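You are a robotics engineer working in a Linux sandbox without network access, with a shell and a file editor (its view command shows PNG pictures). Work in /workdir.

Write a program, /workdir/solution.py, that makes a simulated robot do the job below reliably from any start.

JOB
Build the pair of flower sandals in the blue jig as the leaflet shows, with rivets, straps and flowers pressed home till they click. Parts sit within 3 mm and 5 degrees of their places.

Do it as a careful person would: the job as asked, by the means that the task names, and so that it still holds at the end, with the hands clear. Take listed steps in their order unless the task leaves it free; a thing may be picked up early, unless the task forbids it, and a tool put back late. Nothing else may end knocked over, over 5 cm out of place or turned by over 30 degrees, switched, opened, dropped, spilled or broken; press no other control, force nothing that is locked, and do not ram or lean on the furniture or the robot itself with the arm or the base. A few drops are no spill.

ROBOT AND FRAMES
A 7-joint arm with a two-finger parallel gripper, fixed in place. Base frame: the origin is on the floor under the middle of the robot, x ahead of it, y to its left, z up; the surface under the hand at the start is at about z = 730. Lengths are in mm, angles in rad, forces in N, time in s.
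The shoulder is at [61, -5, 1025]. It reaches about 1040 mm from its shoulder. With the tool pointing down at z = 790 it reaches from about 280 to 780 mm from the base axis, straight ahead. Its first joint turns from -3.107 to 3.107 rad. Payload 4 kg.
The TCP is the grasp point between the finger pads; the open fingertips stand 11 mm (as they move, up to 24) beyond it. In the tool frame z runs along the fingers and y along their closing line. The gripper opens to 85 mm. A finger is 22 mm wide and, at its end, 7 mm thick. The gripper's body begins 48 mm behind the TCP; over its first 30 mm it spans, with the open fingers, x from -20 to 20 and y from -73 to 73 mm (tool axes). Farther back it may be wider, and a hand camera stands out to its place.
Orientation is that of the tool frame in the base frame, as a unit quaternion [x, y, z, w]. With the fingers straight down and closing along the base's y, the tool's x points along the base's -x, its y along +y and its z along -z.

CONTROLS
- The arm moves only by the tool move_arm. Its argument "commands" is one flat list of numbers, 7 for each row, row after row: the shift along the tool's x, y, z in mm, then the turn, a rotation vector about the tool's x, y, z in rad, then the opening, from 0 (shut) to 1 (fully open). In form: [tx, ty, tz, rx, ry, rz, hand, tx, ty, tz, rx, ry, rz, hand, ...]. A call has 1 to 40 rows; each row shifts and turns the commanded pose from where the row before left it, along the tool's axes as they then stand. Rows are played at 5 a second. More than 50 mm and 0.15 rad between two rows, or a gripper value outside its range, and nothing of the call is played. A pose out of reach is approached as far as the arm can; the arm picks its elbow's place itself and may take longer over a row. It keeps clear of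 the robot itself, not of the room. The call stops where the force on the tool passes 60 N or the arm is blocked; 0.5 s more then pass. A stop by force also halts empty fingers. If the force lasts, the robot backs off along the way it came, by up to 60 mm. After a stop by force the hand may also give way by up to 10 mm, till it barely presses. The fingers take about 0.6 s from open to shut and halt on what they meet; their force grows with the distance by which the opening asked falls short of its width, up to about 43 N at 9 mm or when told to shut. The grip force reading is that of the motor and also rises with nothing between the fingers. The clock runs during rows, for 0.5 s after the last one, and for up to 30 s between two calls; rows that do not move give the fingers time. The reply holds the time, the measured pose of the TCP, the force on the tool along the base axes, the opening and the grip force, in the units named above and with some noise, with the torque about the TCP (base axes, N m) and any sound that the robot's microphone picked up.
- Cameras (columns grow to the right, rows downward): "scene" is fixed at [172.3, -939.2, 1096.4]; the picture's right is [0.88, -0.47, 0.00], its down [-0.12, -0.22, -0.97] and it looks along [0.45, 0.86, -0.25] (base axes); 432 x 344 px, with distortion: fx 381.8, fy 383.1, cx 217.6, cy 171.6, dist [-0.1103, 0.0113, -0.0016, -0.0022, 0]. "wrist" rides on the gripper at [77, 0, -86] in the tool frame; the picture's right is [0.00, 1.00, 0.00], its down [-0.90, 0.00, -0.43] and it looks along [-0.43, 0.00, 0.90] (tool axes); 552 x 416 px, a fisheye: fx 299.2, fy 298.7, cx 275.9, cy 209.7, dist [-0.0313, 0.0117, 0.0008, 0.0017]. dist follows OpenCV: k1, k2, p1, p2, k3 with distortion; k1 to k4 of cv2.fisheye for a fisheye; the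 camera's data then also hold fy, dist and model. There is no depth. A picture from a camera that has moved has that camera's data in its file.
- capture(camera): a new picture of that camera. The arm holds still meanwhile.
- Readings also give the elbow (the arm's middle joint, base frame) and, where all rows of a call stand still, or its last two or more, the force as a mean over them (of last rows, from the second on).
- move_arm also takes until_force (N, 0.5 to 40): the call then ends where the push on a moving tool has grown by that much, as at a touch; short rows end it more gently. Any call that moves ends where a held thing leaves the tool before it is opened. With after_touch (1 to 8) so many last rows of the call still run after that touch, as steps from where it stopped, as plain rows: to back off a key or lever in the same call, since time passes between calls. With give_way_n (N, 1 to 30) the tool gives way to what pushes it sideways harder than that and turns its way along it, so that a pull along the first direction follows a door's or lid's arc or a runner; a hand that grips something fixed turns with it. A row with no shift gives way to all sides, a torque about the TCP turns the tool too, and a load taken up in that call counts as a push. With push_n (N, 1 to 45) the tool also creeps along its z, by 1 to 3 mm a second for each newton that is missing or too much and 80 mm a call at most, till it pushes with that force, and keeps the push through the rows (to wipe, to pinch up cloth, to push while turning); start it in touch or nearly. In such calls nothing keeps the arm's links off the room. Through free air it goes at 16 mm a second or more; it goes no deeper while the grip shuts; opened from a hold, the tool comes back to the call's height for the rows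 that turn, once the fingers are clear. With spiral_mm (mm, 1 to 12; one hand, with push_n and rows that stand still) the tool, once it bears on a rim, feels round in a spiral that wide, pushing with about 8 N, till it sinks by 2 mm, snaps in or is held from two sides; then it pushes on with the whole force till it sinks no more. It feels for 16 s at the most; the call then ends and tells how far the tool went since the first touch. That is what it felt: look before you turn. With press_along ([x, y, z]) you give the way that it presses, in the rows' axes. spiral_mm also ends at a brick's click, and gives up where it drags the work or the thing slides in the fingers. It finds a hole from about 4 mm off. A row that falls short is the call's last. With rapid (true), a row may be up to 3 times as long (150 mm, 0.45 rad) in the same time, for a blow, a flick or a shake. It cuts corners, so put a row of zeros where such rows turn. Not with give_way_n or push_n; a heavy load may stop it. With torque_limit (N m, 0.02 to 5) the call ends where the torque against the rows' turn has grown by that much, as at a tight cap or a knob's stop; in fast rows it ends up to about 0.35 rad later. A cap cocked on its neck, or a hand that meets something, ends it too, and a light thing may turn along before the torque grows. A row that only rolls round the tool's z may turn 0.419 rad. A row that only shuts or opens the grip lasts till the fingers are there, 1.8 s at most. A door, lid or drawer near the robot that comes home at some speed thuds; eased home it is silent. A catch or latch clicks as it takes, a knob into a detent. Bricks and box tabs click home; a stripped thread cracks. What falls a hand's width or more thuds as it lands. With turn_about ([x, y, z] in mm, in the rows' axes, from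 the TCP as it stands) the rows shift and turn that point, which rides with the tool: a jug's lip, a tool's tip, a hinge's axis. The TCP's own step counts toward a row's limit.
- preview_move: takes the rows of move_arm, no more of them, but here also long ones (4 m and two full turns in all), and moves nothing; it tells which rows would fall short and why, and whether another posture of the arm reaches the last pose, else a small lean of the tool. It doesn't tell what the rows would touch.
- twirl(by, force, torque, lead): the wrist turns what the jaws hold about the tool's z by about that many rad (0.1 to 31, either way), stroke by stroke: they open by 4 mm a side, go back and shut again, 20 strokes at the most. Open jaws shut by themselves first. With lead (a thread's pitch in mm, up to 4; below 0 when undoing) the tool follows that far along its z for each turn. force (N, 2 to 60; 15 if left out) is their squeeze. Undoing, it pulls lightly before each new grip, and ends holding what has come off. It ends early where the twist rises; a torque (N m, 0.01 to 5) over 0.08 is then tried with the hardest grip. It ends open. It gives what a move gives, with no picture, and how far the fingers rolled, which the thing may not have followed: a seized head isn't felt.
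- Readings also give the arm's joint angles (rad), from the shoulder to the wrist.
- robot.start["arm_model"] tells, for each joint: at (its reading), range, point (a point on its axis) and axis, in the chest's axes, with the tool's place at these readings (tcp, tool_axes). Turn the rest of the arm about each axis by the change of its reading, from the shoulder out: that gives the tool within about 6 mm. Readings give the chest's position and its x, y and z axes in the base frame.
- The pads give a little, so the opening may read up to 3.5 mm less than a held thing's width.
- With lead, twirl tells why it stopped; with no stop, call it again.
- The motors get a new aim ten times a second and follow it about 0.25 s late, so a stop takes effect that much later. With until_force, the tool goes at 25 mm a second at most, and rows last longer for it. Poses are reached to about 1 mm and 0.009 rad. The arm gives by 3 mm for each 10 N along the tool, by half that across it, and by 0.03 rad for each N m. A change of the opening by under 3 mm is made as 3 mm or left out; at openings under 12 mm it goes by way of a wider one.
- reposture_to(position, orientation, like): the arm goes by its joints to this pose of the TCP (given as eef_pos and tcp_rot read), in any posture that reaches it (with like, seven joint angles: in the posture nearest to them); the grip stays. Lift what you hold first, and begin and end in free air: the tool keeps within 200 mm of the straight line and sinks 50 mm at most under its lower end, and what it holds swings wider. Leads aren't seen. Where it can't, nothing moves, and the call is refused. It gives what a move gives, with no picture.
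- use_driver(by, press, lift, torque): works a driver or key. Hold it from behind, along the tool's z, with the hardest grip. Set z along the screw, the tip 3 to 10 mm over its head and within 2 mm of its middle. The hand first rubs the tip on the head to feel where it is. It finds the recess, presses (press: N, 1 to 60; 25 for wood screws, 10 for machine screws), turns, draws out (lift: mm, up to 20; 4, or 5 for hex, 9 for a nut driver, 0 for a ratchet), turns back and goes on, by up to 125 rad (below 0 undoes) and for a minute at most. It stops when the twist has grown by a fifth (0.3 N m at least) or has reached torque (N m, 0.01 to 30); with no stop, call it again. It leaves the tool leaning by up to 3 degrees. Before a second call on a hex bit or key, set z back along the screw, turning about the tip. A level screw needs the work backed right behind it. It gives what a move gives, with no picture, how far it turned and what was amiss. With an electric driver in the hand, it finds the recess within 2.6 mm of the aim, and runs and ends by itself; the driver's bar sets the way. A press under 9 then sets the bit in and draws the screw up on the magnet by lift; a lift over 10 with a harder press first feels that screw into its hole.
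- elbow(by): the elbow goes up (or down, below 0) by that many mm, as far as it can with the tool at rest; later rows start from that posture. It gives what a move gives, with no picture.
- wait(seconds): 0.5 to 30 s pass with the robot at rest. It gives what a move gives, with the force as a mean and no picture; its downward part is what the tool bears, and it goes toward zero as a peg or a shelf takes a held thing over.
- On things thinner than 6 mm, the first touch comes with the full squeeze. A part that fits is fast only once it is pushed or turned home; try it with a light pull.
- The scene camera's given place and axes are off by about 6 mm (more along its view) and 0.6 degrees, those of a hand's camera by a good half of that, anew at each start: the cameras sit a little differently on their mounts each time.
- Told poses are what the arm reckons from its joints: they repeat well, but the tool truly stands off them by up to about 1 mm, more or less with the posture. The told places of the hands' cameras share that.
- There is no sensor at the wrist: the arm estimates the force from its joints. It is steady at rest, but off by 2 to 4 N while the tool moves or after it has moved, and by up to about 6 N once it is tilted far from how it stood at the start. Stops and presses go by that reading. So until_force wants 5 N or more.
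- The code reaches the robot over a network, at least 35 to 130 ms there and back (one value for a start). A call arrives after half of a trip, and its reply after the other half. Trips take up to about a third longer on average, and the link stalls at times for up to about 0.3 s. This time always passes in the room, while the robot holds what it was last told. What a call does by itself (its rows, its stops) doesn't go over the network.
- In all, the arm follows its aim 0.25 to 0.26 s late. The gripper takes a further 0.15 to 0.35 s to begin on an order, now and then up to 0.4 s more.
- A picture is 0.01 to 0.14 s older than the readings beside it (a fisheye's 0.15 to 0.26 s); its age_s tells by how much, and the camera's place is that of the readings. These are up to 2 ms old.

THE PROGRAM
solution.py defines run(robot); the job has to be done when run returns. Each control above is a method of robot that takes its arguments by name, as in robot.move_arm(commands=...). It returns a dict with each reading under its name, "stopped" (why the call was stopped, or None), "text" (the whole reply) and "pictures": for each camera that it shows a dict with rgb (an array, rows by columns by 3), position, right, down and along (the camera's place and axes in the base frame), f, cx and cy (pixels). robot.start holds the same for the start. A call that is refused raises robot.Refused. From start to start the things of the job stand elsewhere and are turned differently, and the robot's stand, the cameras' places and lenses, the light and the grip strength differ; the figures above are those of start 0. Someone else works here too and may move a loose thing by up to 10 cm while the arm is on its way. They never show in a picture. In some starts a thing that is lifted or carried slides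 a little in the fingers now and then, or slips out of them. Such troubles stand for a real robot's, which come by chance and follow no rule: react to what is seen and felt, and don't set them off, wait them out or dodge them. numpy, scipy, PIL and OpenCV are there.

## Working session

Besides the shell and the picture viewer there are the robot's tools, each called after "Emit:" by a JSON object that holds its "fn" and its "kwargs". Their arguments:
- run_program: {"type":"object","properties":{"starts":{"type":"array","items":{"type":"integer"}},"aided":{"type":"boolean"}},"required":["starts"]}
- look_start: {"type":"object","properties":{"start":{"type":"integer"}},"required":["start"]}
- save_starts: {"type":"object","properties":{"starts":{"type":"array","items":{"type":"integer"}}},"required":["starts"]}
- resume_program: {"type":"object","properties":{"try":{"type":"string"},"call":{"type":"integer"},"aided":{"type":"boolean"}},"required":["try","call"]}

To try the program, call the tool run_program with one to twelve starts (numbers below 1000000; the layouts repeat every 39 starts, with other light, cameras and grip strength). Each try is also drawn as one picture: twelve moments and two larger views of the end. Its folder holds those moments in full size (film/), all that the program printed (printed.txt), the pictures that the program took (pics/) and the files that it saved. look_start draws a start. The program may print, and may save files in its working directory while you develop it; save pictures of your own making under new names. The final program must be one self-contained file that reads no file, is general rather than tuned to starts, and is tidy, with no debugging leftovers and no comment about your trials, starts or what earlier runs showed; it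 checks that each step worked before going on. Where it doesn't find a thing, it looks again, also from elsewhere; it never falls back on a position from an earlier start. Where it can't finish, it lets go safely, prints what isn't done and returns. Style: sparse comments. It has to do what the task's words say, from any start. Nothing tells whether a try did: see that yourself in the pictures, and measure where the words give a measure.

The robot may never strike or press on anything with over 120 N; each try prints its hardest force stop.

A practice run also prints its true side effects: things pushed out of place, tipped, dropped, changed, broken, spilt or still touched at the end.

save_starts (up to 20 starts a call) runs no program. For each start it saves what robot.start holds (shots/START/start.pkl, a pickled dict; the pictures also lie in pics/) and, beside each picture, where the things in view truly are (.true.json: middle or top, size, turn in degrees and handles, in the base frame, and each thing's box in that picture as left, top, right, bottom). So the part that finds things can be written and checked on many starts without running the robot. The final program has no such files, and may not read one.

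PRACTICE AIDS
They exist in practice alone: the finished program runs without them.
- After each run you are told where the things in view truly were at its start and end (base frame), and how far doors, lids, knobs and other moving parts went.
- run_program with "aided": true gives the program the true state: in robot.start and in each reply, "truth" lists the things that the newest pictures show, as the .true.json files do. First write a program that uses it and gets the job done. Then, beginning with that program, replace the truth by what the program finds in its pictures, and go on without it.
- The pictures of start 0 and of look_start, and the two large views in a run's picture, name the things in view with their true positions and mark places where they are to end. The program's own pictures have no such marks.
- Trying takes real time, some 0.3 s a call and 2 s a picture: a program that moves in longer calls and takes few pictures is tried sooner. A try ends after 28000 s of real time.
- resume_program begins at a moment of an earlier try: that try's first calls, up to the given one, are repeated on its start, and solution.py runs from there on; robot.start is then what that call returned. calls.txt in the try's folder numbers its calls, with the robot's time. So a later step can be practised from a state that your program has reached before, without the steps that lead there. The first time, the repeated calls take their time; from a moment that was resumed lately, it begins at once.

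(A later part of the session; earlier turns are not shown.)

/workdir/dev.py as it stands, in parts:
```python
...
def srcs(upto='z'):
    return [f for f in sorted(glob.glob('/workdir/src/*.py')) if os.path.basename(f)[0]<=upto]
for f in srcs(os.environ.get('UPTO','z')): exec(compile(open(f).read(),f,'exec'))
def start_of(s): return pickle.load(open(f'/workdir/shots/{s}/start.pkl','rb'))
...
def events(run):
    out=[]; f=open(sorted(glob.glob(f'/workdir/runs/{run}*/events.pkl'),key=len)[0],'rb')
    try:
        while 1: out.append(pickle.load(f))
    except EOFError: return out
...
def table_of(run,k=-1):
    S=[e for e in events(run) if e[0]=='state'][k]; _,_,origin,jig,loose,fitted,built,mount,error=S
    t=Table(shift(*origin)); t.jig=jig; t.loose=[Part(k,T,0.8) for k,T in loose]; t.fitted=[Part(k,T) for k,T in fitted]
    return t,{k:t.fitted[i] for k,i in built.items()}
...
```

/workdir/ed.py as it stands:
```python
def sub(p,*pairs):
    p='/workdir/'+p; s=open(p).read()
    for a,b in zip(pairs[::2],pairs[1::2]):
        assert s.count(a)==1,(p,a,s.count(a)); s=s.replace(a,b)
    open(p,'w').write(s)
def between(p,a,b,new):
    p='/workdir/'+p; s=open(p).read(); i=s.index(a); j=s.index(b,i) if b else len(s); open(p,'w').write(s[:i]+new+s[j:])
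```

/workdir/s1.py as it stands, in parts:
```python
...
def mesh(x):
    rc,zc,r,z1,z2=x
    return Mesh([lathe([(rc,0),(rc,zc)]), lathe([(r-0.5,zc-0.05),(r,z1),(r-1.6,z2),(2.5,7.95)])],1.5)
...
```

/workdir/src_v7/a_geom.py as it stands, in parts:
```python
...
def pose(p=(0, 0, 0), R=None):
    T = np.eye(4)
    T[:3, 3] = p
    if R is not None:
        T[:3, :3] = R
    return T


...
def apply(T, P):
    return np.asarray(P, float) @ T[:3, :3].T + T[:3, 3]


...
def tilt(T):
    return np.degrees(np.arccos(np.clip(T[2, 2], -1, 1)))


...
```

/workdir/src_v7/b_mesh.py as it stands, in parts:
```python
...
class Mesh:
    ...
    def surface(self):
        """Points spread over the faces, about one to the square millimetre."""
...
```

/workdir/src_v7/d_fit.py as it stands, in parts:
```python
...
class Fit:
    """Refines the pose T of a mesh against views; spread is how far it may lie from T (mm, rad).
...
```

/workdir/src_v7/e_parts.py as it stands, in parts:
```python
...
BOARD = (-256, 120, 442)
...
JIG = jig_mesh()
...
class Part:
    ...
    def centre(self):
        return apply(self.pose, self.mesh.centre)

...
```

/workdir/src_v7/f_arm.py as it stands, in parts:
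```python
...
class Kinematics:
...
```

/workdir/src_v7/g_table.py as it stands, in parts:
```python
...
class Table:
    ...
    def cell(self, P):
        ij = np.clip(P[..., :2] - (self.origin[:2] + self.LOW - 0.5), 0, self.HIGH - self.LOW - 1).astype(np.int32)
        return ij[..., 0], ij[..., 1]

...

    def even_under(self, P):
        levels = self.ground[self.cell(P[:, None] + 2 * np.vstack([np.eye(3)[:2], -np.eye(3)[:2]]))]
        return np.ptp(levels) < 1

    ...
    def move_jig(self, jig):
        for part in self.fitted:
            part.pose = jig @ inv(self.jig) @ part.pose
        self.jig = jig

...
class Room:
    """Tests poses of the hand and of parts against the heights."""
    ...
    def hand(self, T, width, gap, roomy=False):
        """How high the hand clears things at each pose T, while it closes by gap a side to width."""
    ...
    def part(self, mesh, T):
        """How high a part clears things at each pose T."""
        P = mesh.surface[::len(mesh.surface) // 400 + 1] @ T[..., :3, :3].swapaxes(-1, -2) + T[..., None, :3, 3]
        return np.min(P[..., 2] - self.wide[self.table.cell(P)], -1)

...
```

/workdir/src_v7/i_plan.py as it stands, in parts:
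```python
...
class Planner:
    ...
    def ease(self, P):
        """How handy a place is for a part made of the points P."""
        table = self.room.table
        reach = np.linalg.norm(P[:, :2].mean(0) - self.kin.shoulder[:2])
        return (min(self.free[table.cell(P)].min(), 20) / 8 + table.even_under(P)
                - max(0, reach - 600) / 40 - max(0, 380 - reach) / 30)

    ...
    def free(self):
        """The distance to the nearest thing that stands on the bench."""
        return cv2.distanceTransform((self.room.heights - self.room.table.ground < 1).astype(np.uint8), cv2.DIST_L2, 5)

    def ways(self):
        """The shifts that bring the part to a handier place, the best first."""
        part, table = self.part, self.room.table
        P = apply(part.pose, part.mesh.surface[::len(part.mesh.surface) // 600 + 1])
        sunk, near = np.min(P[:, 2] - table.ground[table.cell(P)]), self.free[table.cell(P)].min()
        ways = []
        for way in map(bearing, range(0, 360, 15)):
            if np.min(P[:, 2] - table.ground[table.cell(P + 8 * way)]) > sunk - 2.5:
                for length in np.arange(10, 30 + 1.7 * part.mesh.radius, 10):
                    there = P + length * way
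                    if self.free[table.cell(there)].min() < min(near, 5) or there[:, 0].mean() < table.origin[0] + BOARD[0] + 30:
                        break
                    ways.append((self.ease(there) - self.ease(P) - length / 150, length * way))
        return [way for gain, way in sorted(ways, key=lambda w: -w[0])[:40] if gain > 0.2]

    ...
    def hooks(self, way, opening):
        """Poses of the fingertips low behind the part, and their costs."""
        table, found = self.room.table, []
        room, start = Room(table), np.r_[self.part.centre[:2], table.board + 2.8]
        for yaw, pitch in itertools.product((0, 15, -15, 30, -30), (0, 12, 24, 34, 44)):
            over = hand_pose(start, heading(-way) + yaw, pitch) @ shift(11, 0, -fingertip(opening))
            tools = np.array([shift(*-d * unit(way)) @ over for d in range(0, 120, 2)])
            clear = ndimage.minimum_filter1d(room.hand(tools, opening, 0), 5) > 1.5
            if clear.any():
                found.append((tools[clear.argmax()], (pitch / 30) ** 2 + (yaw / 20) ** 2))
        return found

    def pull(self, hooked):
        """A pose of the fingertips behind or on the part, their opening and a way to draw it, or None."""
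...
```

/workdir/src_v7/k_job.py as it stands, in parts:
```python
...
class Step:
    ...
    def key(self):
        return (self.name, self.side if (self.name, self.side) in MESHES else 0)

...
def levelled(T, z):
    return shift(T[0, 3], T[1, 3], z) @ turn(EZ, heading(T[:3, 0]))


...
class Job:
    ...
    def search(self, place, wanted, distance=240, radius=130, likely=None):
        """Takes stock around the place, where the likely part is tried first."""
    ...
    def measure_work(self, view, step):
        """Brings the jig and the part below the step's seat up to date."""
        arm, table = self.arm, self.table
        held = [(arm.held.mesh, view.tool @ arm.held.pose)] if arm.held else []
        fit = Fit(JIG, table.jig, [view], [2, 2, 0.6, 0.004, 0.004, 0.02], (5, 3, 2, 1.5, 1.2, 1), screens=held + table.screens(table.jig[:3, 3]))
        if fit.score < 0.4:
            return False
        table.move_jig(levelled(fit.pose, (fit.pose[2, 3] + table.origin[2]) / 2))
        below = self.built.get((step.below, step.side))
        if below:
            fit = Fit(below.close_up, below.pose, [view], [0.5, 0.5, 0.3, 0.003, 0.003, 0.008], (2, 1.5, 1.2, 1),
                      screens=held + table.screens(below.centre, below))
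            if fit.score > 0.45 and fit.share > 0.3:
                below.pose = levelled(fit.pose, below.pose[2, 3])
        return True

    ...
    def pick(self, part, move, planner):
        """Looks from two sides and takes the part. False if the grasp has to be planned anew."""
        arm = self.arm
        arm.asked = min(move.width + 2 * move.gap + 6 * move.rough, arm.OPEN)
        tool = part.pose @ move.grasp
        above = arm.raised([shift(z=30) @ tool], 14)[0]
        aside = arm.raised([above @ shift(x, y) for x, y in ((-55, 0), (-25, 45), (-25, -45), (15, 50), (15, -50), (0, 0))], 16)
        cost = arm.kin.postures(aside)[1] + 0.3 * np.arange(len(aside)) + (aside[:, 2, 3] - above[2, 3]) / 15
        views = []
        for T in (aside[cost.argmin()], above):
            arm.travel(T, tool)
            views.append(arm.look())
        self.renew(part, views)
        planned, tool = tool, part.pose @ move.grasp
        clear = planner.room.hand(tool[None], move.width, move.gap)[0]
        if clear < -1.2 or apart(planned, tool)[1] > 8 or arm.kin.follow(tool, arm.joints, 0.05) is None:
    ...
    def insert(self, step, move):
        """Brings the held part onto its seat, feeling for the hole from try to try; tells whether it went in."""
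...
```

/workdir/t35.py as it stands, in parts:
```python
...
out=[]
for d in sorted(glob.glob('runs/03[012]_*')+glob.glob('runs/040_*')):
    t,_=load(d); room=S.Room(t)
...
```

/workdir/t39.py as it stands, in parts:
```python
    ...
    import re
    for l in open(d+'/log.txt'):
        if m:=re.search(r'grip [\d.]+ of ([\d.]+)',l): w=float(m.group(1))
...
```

View /tmp/m.png

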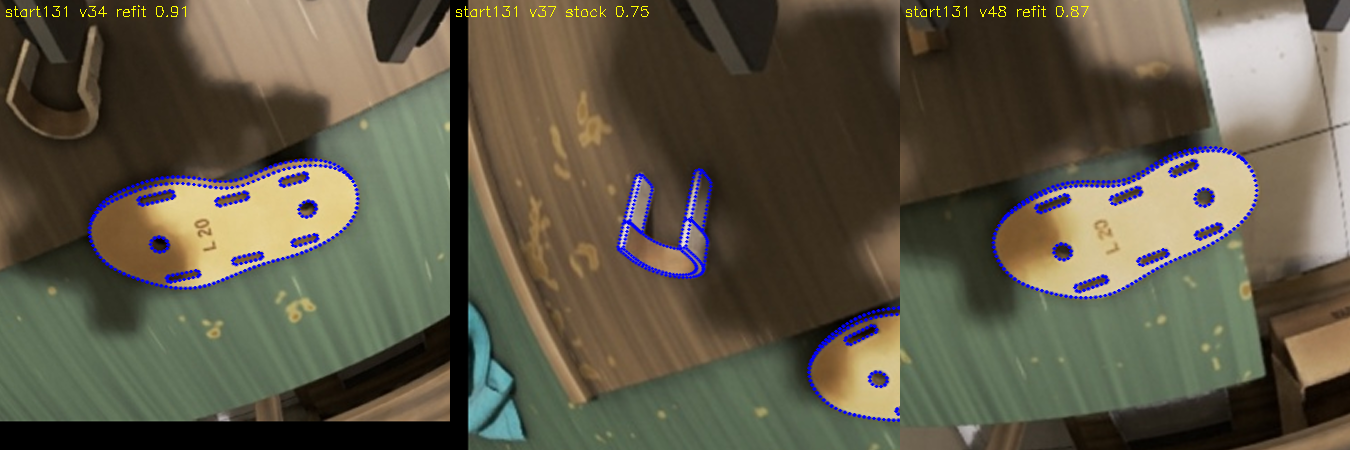

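```bash
cd /workdir && cat > t40.py <<'EOF'
from dev import *
import re
kin=Kinematics(start_of(0))
for d in sorted(glob.glob('runs/03[012]_*')+glob.glob('runs/04[045]_*')):
    run=os.path.basename(d); L=open(d+'/log.txt').read().split('\n'); E=None
    for i,l in enumerate(L):
        if ' DRAG' not in l: continue
        E=E or events(run); c=int(l.split()[1][1:]); key=eval(re.search(r"\('.*?\)",l).group(0))
        r=[m for x in L[:i] if (m:=re.search(r'refit v(\d+) '+re.escape(str(key)),x))][-1]
        T=[e for e in E if e[0]=='fit' and e[1]=='refit' and e[4][-1]==int(r.group(1)) and e[2]==key][-1][3]
        S=[e for e in E if e[0]=='state']; t,_=table_of(run,max(k for k,s in enumerate(S) if s[1]<=c))
        p=Part(key,T,0.8); t.loose=[q for q in t.loose if q.key!=key or (not key[1] and np.linalg.norm(q.centre-p.centre)>70)]+[p]
        pl=Planner(kin,t,p); hooked='open 0' not in l; pull=pl.pull(hooked) or pl.pull(not hooked)
        print(run[4:],key[0],(p.centre-t.origin).round(),'t%.0f'%tilt(T),re.sub(' +',' ',l[l.rindex('['):]),'=>',pull and (pull[2][:2].round(),round(pull[1])),flush=True)
EOF
cat > /tmp/e.py <<'EOF'
import sys; sys.path.insert(0,'/workdir')
from ed import *
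sub('src/g_table.py','''    def even_under(self, P):
        levels = self.ground[self.cell(P[:, None] + 2 * np.vstack''','''    def share_on_board(self, P):
        return np.mean(self.ground[self.cell(P)] > self.bench + 1)

    def even_under(self, P, margin=2):
        levels = self.ground[self.cell(P[:, None] + margin * np.vstack''')
sub('src/i_plan.py','''/ 8 + table.even_under(P)
''','''/ 8 + table.even_under(P) + table.even_under(P, 15)
''','''        ways = []
        for way in map''','''        front, on_board = min(P[:, 0].min(), table.origin[0] + BOARD[0] + 15), table.share_on_board(P)
        ways = []
        for way in map''','''                    if self.free[table.cell(there)].min() < min(near, 5) or there[:, 0].mean() < table.origin[0] + BOARD[0] + 30:
''','''                    if (self.free[table.cell(there)].min() < min(near, 5) or there[:, 0].min() < front
                            or (on_board < 0.12 and table.share_on_board(there) > on_board)):
''','''        room, start = Room(table), np.r_[self.part.centre[:2], table.board + 2.8]
''','''        room, start = Room(table), np.r_[self.part.centre[:2], table.ground[table.cell(self.part.centre)] + 2.8]
''')
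sub('src/k_job.py','''        arm.asked = min(move.width + 2 * move.gap + 6 * move.rough, arm.OPEN)
        tool = part.pose @ move.grasp
''','''        tool = part.pose @ move.grasp
        wider = 3 * (move.rough and planner.room.hand(tool[None], move.width, move.gap + 3)[0] > 0.7)
        arm.asked = min(move.width + 2 * (move.gap + wider), arm.OPEN)
''')
between('src/k_job.py','        fit = Fit(JIG, table.jig, [view], [2, 2, 0.6','        below = self.built.get((step.below, step.side))\n        if below:','''        for _ in range(4):
            fit = Fit(JIG, table.jig, [view], [2, 2, 0.6, 0.004, 0.004, 0.02], (5, 3, 2, 1.5, 1.2, 1),
                      screens=held + table.screens(table.jig[:3, 3]))
            if fit.score < 0.4:
                return False
            moved = np.linalg.norm((fit.pose - table.jig)[:2, 3])
            table.move_jig(levelled(fit.pose, (fit.pose[2, 3] + table.origin[2]) / 2))
            if moved < 2:
                break
''')
EOF
python3 /tmp/e.py; timeout 570 python3 t40.py
```

```text
start20 footbed [  1. 405.  -9.] t1 [ -65. -112.6 0. ] => (array([ -65., -113.]), 30)
start20 footbed [  1. 406.  -9.] t1 [ -65. -112.6 0. ] => (array([ -65., -113.]), 30)
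start20 footbed [  1. 406.  -9.] t1 [ -65. -112.6 0. ] => (array([ -65., -113.]), 30)
start28 footbed [ 78. 417. -10.] t1 [-99. -99. 0.] => (array([-99., -99.]), 0)
start28 footbed [ -5. 333. -10.] t0 [ -65. -112.6 0. ] => (array([ -65., -113.]), 30)
start20 footbed [  1. 405.  -9.] t1 [ -65. -112.6 0. ] open 30 => (array([ -65., -113.]), 30)
start26 heel strap [111. 454. -10.] t70 [-77.3 20.7 0. ] open 0 => None
start26 heel strap [110. 454. -11.] t63 [-56.6 -56.6 0. ] open 0 => None
start39 footbed [  28. -460.  -12.] t6 [-55. 95.3 0. ] open 0 => (array([-36., 135.]), 0)
start39 footbed [  -6. -399.   -9.] t0 [ 0. 140. 0.] open 0 => (array([  0., 140.]), 0)
start43 footbed [-20. 448. -11.] t7 [ -0. -140. 0.] open 0 => (array([  -0., -140.]), 0)
start43 footbed [-14. 332. -10.] t0 [-23.3 -86.9 0. ] open 0 => (array([-23., -87.]), 0)
start46 footbed [-23. 471. -13.] t5 [ -36.2 -135.2 0. ] open 0 => (array([ -36., -135.]), 0)
start46 footbed [-46. 370. -10.] t0 [ -36.2 -135.2 0. ] open 0 => (array([ -36., -135.]), 0)
start57 rivet [ 112. -152.  -10.] t14 [-40. 0. 0.] open 0 => (array([-40.,   0.]), 0)
start57 rivet [ 110. -152.  -10.] t0 [-40. 0. 0.] open 0 => (array([-40.,   0.]), 0)
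start67 footbed [ 79. 417. -10.] t1 [ -36.2 -135.2 0. ] open 30 => (array([-99., -99.]), 0)
start67 footbed [ 79. 417. -10.] t1 [-99. -99. 0.] open 0 => (array([-99., -99.]), 0)
start67 footbed [ -5. 334. -10.] t0 [ -65. -112.6 0. ] open 30 => (array([ -65., -113.]), 30)
start49 footbed [-172.  459.  -12.] t11 [-52. -30. 0.] open 0 => (array([ 0., 40.]), 0)
start92 footbed [-48. 467. -14.] t9 [-115.9 -31.1 0. ] open 0 => (array([-126.,   34.]), 0)
start102 rivet [112.  68. -10.] t0 [-9.7 -2.6 0. ] open 0 => (array([-10.,  -3.]), 0)
start102 rivet [111.  68. -10.] t15 [-2.6 -9.7 0. ] open 0 => (array([ -3., -10.]), 0)
start102 rivet [112.  68.  -9.] t15 [-5. -8.7 0. ] open 0 => (array([-5., -9.]), 0)
start117 footbed [  28. -460.  -12.] t6 [-55. 95.3 0. ] open 0 => (array([-36., 135.]), 0)
start117 footbed [  -2. -400.  -10.] t0 [ 0. 140. 0.] open 0 => (array([  0., 140.]), 0)
start121 footbed [-20. 449. -10.] t8 [ -0. -140. 0.] open 0 => (array([  -0., -140.]), 0)
start121 footbed [ -2. 513. -19.] t0 [-140. 0. 0.] open 30 => (array([-140.,    0.]), 30)
start121 footbed [ -2. 514. -19.] t0 [-140. 0. 0.] open 0 => (array([-140.,    0.]), 0)
start124 footbed [-24. 472. -13.] t5 [ -36.2 -135.2 0. ] open 0 => (array([ -36., -135.]), 0)
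start124 footbed [-46. 369. -10.] t0 [ -36.2 -135.2 0. ] open 0 => (array([ -36., -135.]), 0)
start127 footbed [-173.  459.  -13.] t11 [-52. -30. 0.] open 0 => (array([ 0., 40.]), 0)
start131 footbed [-47. 468. -14.] t10 [-125.6 -33.6 0. ] open 0 => (array([-126.,   34.]), 0)
start131 footbed [-113.  473.  -19.] t0 [-110. 0. 0.] open 30 => (array([-60.,   0.]), 30)
start131 footbed [-113.  473.  -19.] t0 [-110. 0. 0.] open 0 => (array([-58.,  16.]), 0)
start131 footbed [-222.  471.  -19.] t0 [-5. 8.7 0. ] open 30 => (array([35., 20.]), 30)
start131 footbed [-222.  471.  -19.] t0 [-5. 8.7 0. ] open 0 => (array([ 0., 20.]), 0)
start135 rivet [ 113. -151.  -10.] t0 [-40. 0. 0.] open 0 => (array([-40.,   0.]), 0)
start137 footbed [  1. 405. -10.] t1 [ -65. -112.6 0. ] open 30 => (array([ -65., -113.]), 30)
```

```bash
cd /workdir && cat > /tmp/e.py <<'EOF'
import sys; sys.path.insert(0,'/workdir')
from ed import *
between('src/i_plan.py','    def ways(self):','    @functools.cached_property\n    def touches','''    def ways(self):
        """The shifts that bring the part to a handier place, clear of things and of the bench's edges; the best first."""
        part, table = self.part, self.room.table
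        P = apply(part.pose, part.mesh.surface[::len(part.mesh.surface) // 600 + 1])

        def margins(P):
            x, y, _ = (P - table.origin).T
            return np.array([self.free[table.cell(P)].min() - 5, x.min() - BOARD[0] - 15, BOARD[2] + 75 - abs(y.mean())])

        sunk, on_board = np.min(P[:, 2] - table.ground[table.cell(P)]), table.share_on_board(P)
        least, ways = np.minimum(margins(P), 0) - 0.01, []
        for way in map(bearing, range(0, 360, 15)):
            if np.min(P[:, 2] - table.ground[table.cell(P + 8 * way)]) > sunk - 2.5:
                for length in np.arange(10, 30 + 1.7 * part.mesh.radius, 10):
                    there = P + length * way
                    if np.any(margins(there) < least) or on_board < min(table.share_on_board(there), 0.12):
                        break
                    ways.append((self.ease(there) - self.ease(P) - length / 150, length * way))
        return [way for gain, way in sorted(ways, key=lambda w: -w[0])[:40] if gain > 0.2]

''')
EOF
python3 /tmp/e.py; awk '/c168 +DRAG/,/c250/' runs/044_start121/log.txt | sed 's/  */ /g' | cut -c1-170 | head -24; grep -A14 "DRAG" runs/031_start26/log.txt | sed 's/  */ /g' | cut -c1-170 | head -40
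```

```text
 231 c168 DRAG ('footbed', 1) [646. 606.1 772.8] yaw -160 pitch -30 [ -0. -140. 0.] open 0
 244 c172 settle [ 0.6 0.3 -0.2] [-0.4 -0.2 0.3]
 246 c173 lower f7 left -0.1 F[0.4 2.2 1.6] xy[ 0.6 -0.1] w0.0
 260 c183 stock v36 ('footbed', 1) gone [] new [] missing [('footbed', 1)]
 290 c208 stock v39 ALL gone [] new ["('footbed', 1) [668. 668. 734.] t2 0.84"] missing []
 304 c217 refit v49 ('footbed', 1) 0.87 [666.7 671.1 730.3] y-62.0 t0.1 moved [-0.2 -0.2 -0. ] [-1.2 1. -0.1] 
 304 c217 stock v47 ('footbed', 1) gone [] new [] missing []
 304 c217 refit v49 ('footbed', 1) 0.87 [666.7 671.1 730.3] y-62.0 t0.1 moved [-0. -0. 0.] [0. 0. 0.] 
 304 c217 DRAG ('footbed', 1) [660.7 666. 765.7] yaw 15 pitch 44 [-140. 0. 0.] open 30
 313 c221 settle [-0.8 0.1 0.1] [0.1 0.2 0.3]
 315 c222 lower f7 left 0.0 F[0. 0.8 2. ] xy[-0.6 -0.2] w30.0
 331 c233 stock v50 ('footbed', 1) gone [] new ["('footbed', 1) [668. 668. 734.] t1 0.82"] missing []
 331 c233 refit v52 ('footbed', 1) 0.82 [666.8 671.4 730. ] y-62.1 t0.2 moved [-0.3 -0.1 0.3] [-0.4 0.8 -0. ] 
 331 c233 DRAG ('footbed', 1) [672.5 650.6 764. ] yaw 40 pitch 35 [-140. 0. 0.] open 0
 338 c235 settle [-0.2 0.3 -0.1] [-0. -0. -0.2]
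 340 c236 lower f7 left 6.7 F[-1.8 -0.9 6.6] xy[0.4 0.6] w0.0
 355 c247 stock v53 ('footbed', 1) gone [] new ["('footbed', 1) [540. 670. 734.] t0 0.91"] missing []
 355 c247 refit v55 ('footbed', 1) 0.91 [540.1 673.4 730.2] y-88.1 t0.1 moved [ 0. 0. -0.2] [-0.3 -0.1 -0. ] 
 355 c247 pick ('footbed', 1) stage [542. 678.1 755. ] yaw 92 pitch 30 w47 g8 -> [ 623.8 -121.2 763.8] yaw -120 pitch 30
 364 c253 refit v57 ('footbed', 1) 0.90 [540.4 673.2 730.1] y-88.1 t0.0 moved [ 0.3 -0.2 -0.1] [-0. -0. -0.] 
 367 c255 lower f8 left -0.3 F[-0.6 1.6 1.1] xy[ 0.1 -0. ] w63.4
 369 c256 grip 48.5 of 46.9 f25 off [ 0.1 -0.2 -0.1] [-0.1 -0.2 0.1]
 378 c260 held v58 True 0.84 0.83 0.84 0.83 [-4.9 0.4 -0.4] [-1.7 -3.2 0.3] 
 381 c262 lower f8 left 8.0 STOP F[-0.1 1.3 2.9] xy[-0.4 0.2] w46.9
1032 c681 DRAG ('heel strap', 0) [695.6 465.8 799.3] yaw 40 pitch 15 [-77.3 20.7 0. ] open 0
1042 c685 settle [ 0.4 -0.2 -0.1] [0.1 0.1 0.3]
1044 c686 lower f7 left -0.5 F[-1. -0.6 -1.2] xy[-0. 0.1] w0.0
1056 c696 stock v164 ('heel strap', 0) gone [] new ["('heel strap', 0) [681. 460. 742.] t63 0.74"] missing [('instep strap', 0)]
1056 c696 refit v166 ('heel strap', 0) 0.74 [662.3 446.6 741.8] y-178.5 t62.8 moved [-0. -0. -0.1] [ 0. -0.2 -0. ] 
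1056 c696 DRAG ('heel strap', 0) [696. 460.8 797.9] yaw 40 pitch 15 [-56.6 -56.6 0. ] open 0
1070 c700 ! reposture_to []
1076 c702 settle [0.3 0.2 0.4] [ 0.1 -0.1 0.1]
1078 c703 lower f7 left 0.5 F[ 1. -0.4 -0.7] xy[0.7 0.6] w0.0
1088 c713 stock v167 ('heel strap', 0) gone [] new ["('heel strap', 0) [678. 459. 741.] t58 0.71"] missing [('instep strap', 0)]
1088 c713 refit v169 ('heel strap', 0) 0.71 [661.3 443.8 739.3] y-159.0 t58.0 moved [-0. -0.1 0.1] [-0.2 -0.1 -0.1] 
1088 c713 pick ('heel strap', 0) stage [667.4 461.3 772.3] yaw 46 pitch 13 w39 g8 -> [580.2 215.3 779.3] yaw -90 pitch 20
1097 c719 refit v171 ('heel strap', 0) 0.69 [661.7 443.4 739.7] y-160.4 t58.9 moved [ 0.4 -0.4 0.4] [-1. 0.2 -0.2] 
1101 c721 lower f6 left 0.1 F[ 0.9 -0.4 0.8] xy[0.6 1.6] w53.9
1102 c722 grip 37.4 of 38.6 f19 off [-0.3 0.3 0.1] [ 0.2 -0.2 0.1]
1108 c726 held v172 True 0.66 0.66 0.66 0.66 0.66 0.66 0.66 0.66 [-1.3 0.2 -0.5] [-0.3 -0.7 -0.6] 
1111 c728 lower f6 left 7.7 STOP F[ 1.5 -0.1 -0.9] xy[-0.1 0.4] w37.4
1114 c730 pick ('heel strap', 0) final [580.2 201.5 769.3] yaw 90 pitch 40 w39 g8 -> [537.7 -40.9 806.4] yaw 0 pitch -10
1124 c736 refit v174 ('heel strap', 0) 0.71 [580.7 228.5 743.5] y89.8 t50.0 moved [0.5 0.5 0.1] [ 0. 0. -0.3] 
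1127 c738 lower f8 left -0.9 F[ 1.9 0.4 -1.1] xy[0.4 0.2] w55.3
```

```bash
cd /workdir && wc -l src/* && diff -r src src_v7
```

```text
07:30 run 026 aided v3 (15-19,45,53,41): 7/8; start 18 rivet by the rail slipped repeatedly (dev limit)
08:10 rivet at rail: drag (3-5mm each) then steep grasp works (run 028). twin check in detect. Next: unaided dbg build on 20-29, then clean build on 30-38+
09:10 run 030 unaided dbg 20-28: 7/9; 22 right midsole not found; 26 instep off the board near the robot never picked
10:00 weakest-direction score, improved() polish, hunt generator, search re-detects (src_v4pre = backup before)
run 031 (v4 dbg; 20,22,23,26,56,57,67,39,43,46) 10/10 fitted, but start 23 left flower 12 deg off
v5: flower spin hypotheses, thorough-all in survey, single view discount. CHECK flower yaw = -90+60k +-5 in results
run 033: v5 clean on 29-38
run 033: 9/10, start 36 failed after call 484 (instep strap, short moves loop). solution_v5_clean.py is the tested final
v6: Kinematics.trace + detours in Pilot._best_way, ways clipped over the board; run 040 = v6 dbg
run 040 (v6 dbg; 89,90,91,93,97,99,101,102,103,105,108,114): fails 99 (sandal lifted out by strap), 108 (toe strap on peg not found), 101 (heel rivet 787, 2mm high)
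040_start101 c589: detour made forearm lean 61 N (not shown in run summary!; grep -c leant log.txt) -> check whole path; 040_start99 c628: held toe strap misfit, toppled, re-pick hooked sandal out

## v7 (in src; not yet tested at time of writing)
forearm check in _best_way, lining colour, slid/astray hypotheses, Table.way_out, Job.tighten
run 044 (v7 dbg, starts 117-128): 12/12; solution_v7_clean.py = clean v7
   109 src/a_geom.py
   131 src/b_mesh.py
    96 src/c_view.py
   183 src/d_fit.py
   165 src/e_parts.py
   165 src/f_arm.py
   149 src/g_table.py
   204 src/h_see.py
   270 src/i_plan.py
   174 src/j_pilot.py
   480 src/k_job.py
  2126 total
diff -r src/g_table.py src_v7/g_table.py
39,43c39,40
<     def share_on_board(self, P):
<         return np.mean(self.ground[self.cell(P)] > self.bench + 1)
< 
<     def even_under(self, P, margin=2):
<         levels = self.ground[self.cell(P[:, None] + margin * np.vstack([np.eye(3)[:2], -np.eye(3)[:2]]))]
---
>     def even_under(self, P):
>         levels = self.ground[self.cell(P[:, None] + 2 * np.vstack([np.eye(3)[:2], -np.eye(3)[:2]]))]
diff -r src/i_plan.py src_v7/i_plan.py
201c201
<         return (min(self.free[table.cell(P)].min(), 20) / 8 + table.even_under(P) + table.even_under(P, 15)
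---
>         return (min(self.free[table.cell(P)].min(), 20) / 8 + table.even_under(P)
210c210
<         """The shifts that bring the part to a handier place, clear of things and of the bench's edges; the best first."""
---
>         """The shifts that bring the part to a handier place, the best first."""
213,219c213,214
< 
<         def margins(P):
<             x, y, _ = (P - table.origin).T
<             return np.array([self.free[table.cell(P)].min() - 5, x.min() - BOARD[0] - 15, BOARD[2] + 75 - abs(y.mean())])
< 
<         sunk, on_board = np.min(P[:, 2] - table.ground[table.cell(P)]), table.share_on_board(P)
<         least, ways = np.minimum(margins(P), 0) - 0.01, []
---
>         sunk, near = np.min(P[:, 2] - table.ground[table.cell(P)]), self.free[table.cell(P)].min()
>         ways = []
224c219
<                     if np.any(margins(there) < least) or on_board < min(table.share_on_board(there), 0.12):
---
>                     if self.free[table.cell(there)].min() < min(near, 5) or there[:, 0].mean() < table.origin[0] + BOARD[0] + 30:
245c240
<         room, start = Room(table), np.r_[self.part.centre[:2], table.ground[table.cell(self.part.centre)] + 2.8]
---
>         room, start = Room(table), np.r_[self.part.centre[:2], table.board + 2.8]
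diff -r src/k_job.py src_v7/k_job.py
171,179c171,174
<         for _ in range(4):
<             fit = Fit(JIG, table.jig, [view], [2, 2, 0.6, 0.004, 0.004, 0.02], (5, 3, 2, 1.5, 1.2, 1),
<                       screens=held + table.screens(table.jig[:3, 3]))
<             if fit.score < 0.4:
<                 return False
<             moved = np.linalg.norm((fit.pose - table.jig)[:2, 3])
<             table.move_jig(levelled(fit.pose, (fit.pose[2, 3] + table.origin[2]) / 2))
<             if moved < 2:
<                 break
---
>         fit = Fit(JIG, table.jig, [view], [2, 2, 0.6, 0.004, 0.004, 0.02], (5, 3, 2, 1.5, 1.2, 1), screens=held + table.screens(table.jig[:3, 3]))
>         if fit.score < 0.4:
>             return False
>         table.move_jig(levelled(fit.pose, (fit.pose[2, 3] + table.origin[2]) / 2))
204a200
>         arm.asked = min(move.width + 2 * move.gap + 6 * move.rough, arm.OPEN)
206,207d201
<         wider = 3 * (move.rough and planner.room.hand(tool[None], move.width, move.gap + 3)[0] > 0.7)
<         arm.asked = min(move.width + 2 * (move.gap + wider), arm.OPEN)
```

```bash
cd /workdir && cat t40.py && timeout 550 python3 t40.py 2>&1 | tail -60
```

```text
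from dev import *
import re
kin=Kinematics(start_of(0))
for d in sorted(glob.glob('runs/03[012]_*')+glob.glob('runs/04[045]_*')):
    run=os.path.basename(d); L=open(d+'/log.txt').read().split('\n'); E=None
    for i,l in enumerate(L):
        if ' DRAG' not in l: continue
        E=E or events(run); c=int(l.split()[1][1:]); key=eval(re.search(r"\('.*?\)",l).group(0))
        r=[m for x in L[:i] if (m:=re.search(r'refit v(\d+) '+re.escape(str(key)),x))][-1]
        T=[e for e in E if e[0]=='fit' and e[1]=='refit' and e[4][-1]==int(r.group(1)) and e[2]==key][-1][3]
        S=[e for e in E if e[0]=='state']; t,_=table_of(run,max(k for k,s in enumerate(S) if s[1]<=c))
        p=Part(key,T,0.8); t.loose=[q for q in t.loose if q.key!=key or (not key[1] and np.linalg.norm(q.centre-p.centre)>70)]+[p]
        pl=Planner(kin,t,p); hooked='open 0' not in l; pull=pl.pull(hooked) or pl.pull(not hooked)
        print(run[4:],key[0],(p.centre-t.origin).round(),'t%.0f'%tilt(T),re.sub(' +',' ',l[l.rindex('['):]),'=>',pull and (pull[2][:2].round(),round(pull[1])),flush=True)
start20 footbed [  1. 405.  -9.] t1 [ -65. -112.6 0. ] => (array([ -65., -113.]), 30)
start20 footbed [  1. 406.  -9.] t1 [ -65. -112.6 0. ] => (array([ -65., -113.]), 30)
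start20 footbed [  1. 406.  -9.] t1 [ -65. -112.6 0. ] => (array([ -65., -113.]), 30)
start28 footbed [ 78. 417. -10.] t1 [-99. -99. 0.] => (array([-99., -99.]), 0)
start28 footbed [ -5. 333. -10.] t0 [ -65. -112.6 0. ] => (array([ -65., -113.]), 30)
start20 footbed [  1. 405.  -9.] t1 [ -65. -112.6 0. ] open 30 => (array([ -65., -113.]), 30)
start26 heel strap [111. 454. -10.] t70 [-77.3 20.7 0. ] open 0 => None
start26 heel strap [110. 454. -11.] t63 [-56.6 -56.6 0. ] open 0 => None
start39 footbed [  28. -460.  -12.] t6 [-55. 95.3 0. ] open 0 => (array([-36., 135.]), 0)
start39 footbed [  -6. -399.   -9.] t0 [ 0. 140. 0.] open 0 => (array([  0., 140.]), 0)
start43 footbed [-20. 448. -11.] t7 [ -0. -140. 0.] open 0 => (array([  -0., -140.]), 0)
start43 footbed [-14. 332. -10.] t0 [-23.3 -86.9 0. ] open 0 => (array([-23., -87.]), 0)
start46 footbed [-23. 471. -13.] t5 [ -36.2 -135.2 0. ] open 0 => (array([ -36., -135.]), 0)
start46 footbed [-46. 370. -10.] t0 [ -36.2 -135.2 0. ] open 0 => (array([ -36., -135.]), 0)
start57 rivet [ 112. -152.  -10.] t14 [-40. 0. 0.] open 0 => (array([-40.,   0.]), 0)
start57 rivet [ 110. -152.  -10.] t0 [-40. 0. 0.] open 0 => (array([-40.,   0.]), 0)
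start67 footbed [ 79. 417. -10.] t1 [ -36.2 -135.2 0. ] open 30 => (array([-99., -99.]), 0)
start67 footbed [ 79. 417. -10.] t1 [-99. -99. 0.] open 0 => (array([-99., -99.]), 0)
start67 footbed [ -5. 334. -10.] t0 [ -65. -112.6 0. ] open 30 => (array([ -65., -113.]), 30)
start49 footbed [-172.  459.  -12.] t11 [-52. -30. 0.] open 0 => (array([ 0., 40.]), 0)
start92 footbed [-48. 467. -14.] t9 [-115.9 -31.1 0. ] open 0 => (array([-126.,   34.]), 0)
start102 rivet [112.  68. -10.] t0 [-9.7 -2.6 0. ] open 0 => (array([-10.,  -3.]), 0)
start102 rivet [111.  68. -10.] t15 [-2.6 -9.7 0. ] open 0 => (array([ -3., -10.]), 0)
start102 rivet [112.  68.  -9.] t15 [-5. -8.7 0. ] open 0 => (array([-5., -9.]), 0)
start117 footbed [  28. -460.  -12.] t6 [-55. 95.3 0. ] open 0 => (array([-36., 135.]), 0)
start117 footbed [  -2. -400.  -10.] t0 [ 0. 140. 0.] open 0 => (array([  0., 140.]), 0)
start121 footbed [-20. 449. -10.] t8 [ -0. -140. 0.] open 0 => (array([  -0., -140.]), 0)
start121 footbed [ -2. 513. -19.] t0 [-140. 0. 0.] open 30 => (array([-140.,    0.]), 30)
start121 footbed [ -2. 514. -19.] t0 [-140. 0. 0.] open 0 => (array([-140.,    0.]), 0)
start124 footbed [-24. 472. -13.] t5 [ -36.2 -135.2 0. ] open 0 => (array([ -36., -135.]), 0)
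start124 footbed [-46. 369. -10.] t0 [ -36.2 -135.2 0. ] open 0 => (array([ -36., -135.]), 0)
start127 footbed [-173.  459.  -13.] t11 [-52. -30. 0.] open 0 => (array([ 0., 40.]), 0)
start131 footbed [-47. 468. -14.] t10 [-125.6 -33.6 0. ] open 0 => (array([-126.,   34.]), 0)
start131 footbed [-113.  473.  -19.] t0 [-110. 0. 0.] open 30 => (array([-60.,   0.]), 30)
start131 footbed [-113.  473.  -19.] t0 [-110. 0. 0.] open 0 => (array([-58.,  16.]), 0)
start131 footbed [-222.  471.  -19.] t0 [-5. 8.7 0. ] open 30 => (array([35., 20.]), 30)
start131 footbed [-222.  471.  -19.] t0 [-5. 8.7 0. ] open 0 => (array([ 0., 20.]), 0)
start135 rivet [ 113. -151.  -10.] t0 [-40. 0. 0.] open 0 => (array([-40.,   0.]), 0)
start137 footbed [  1. 405. -10.] t1 [ -65. -112.6 0. ] open 30 => (array([ -65., -113.]), 30)
```

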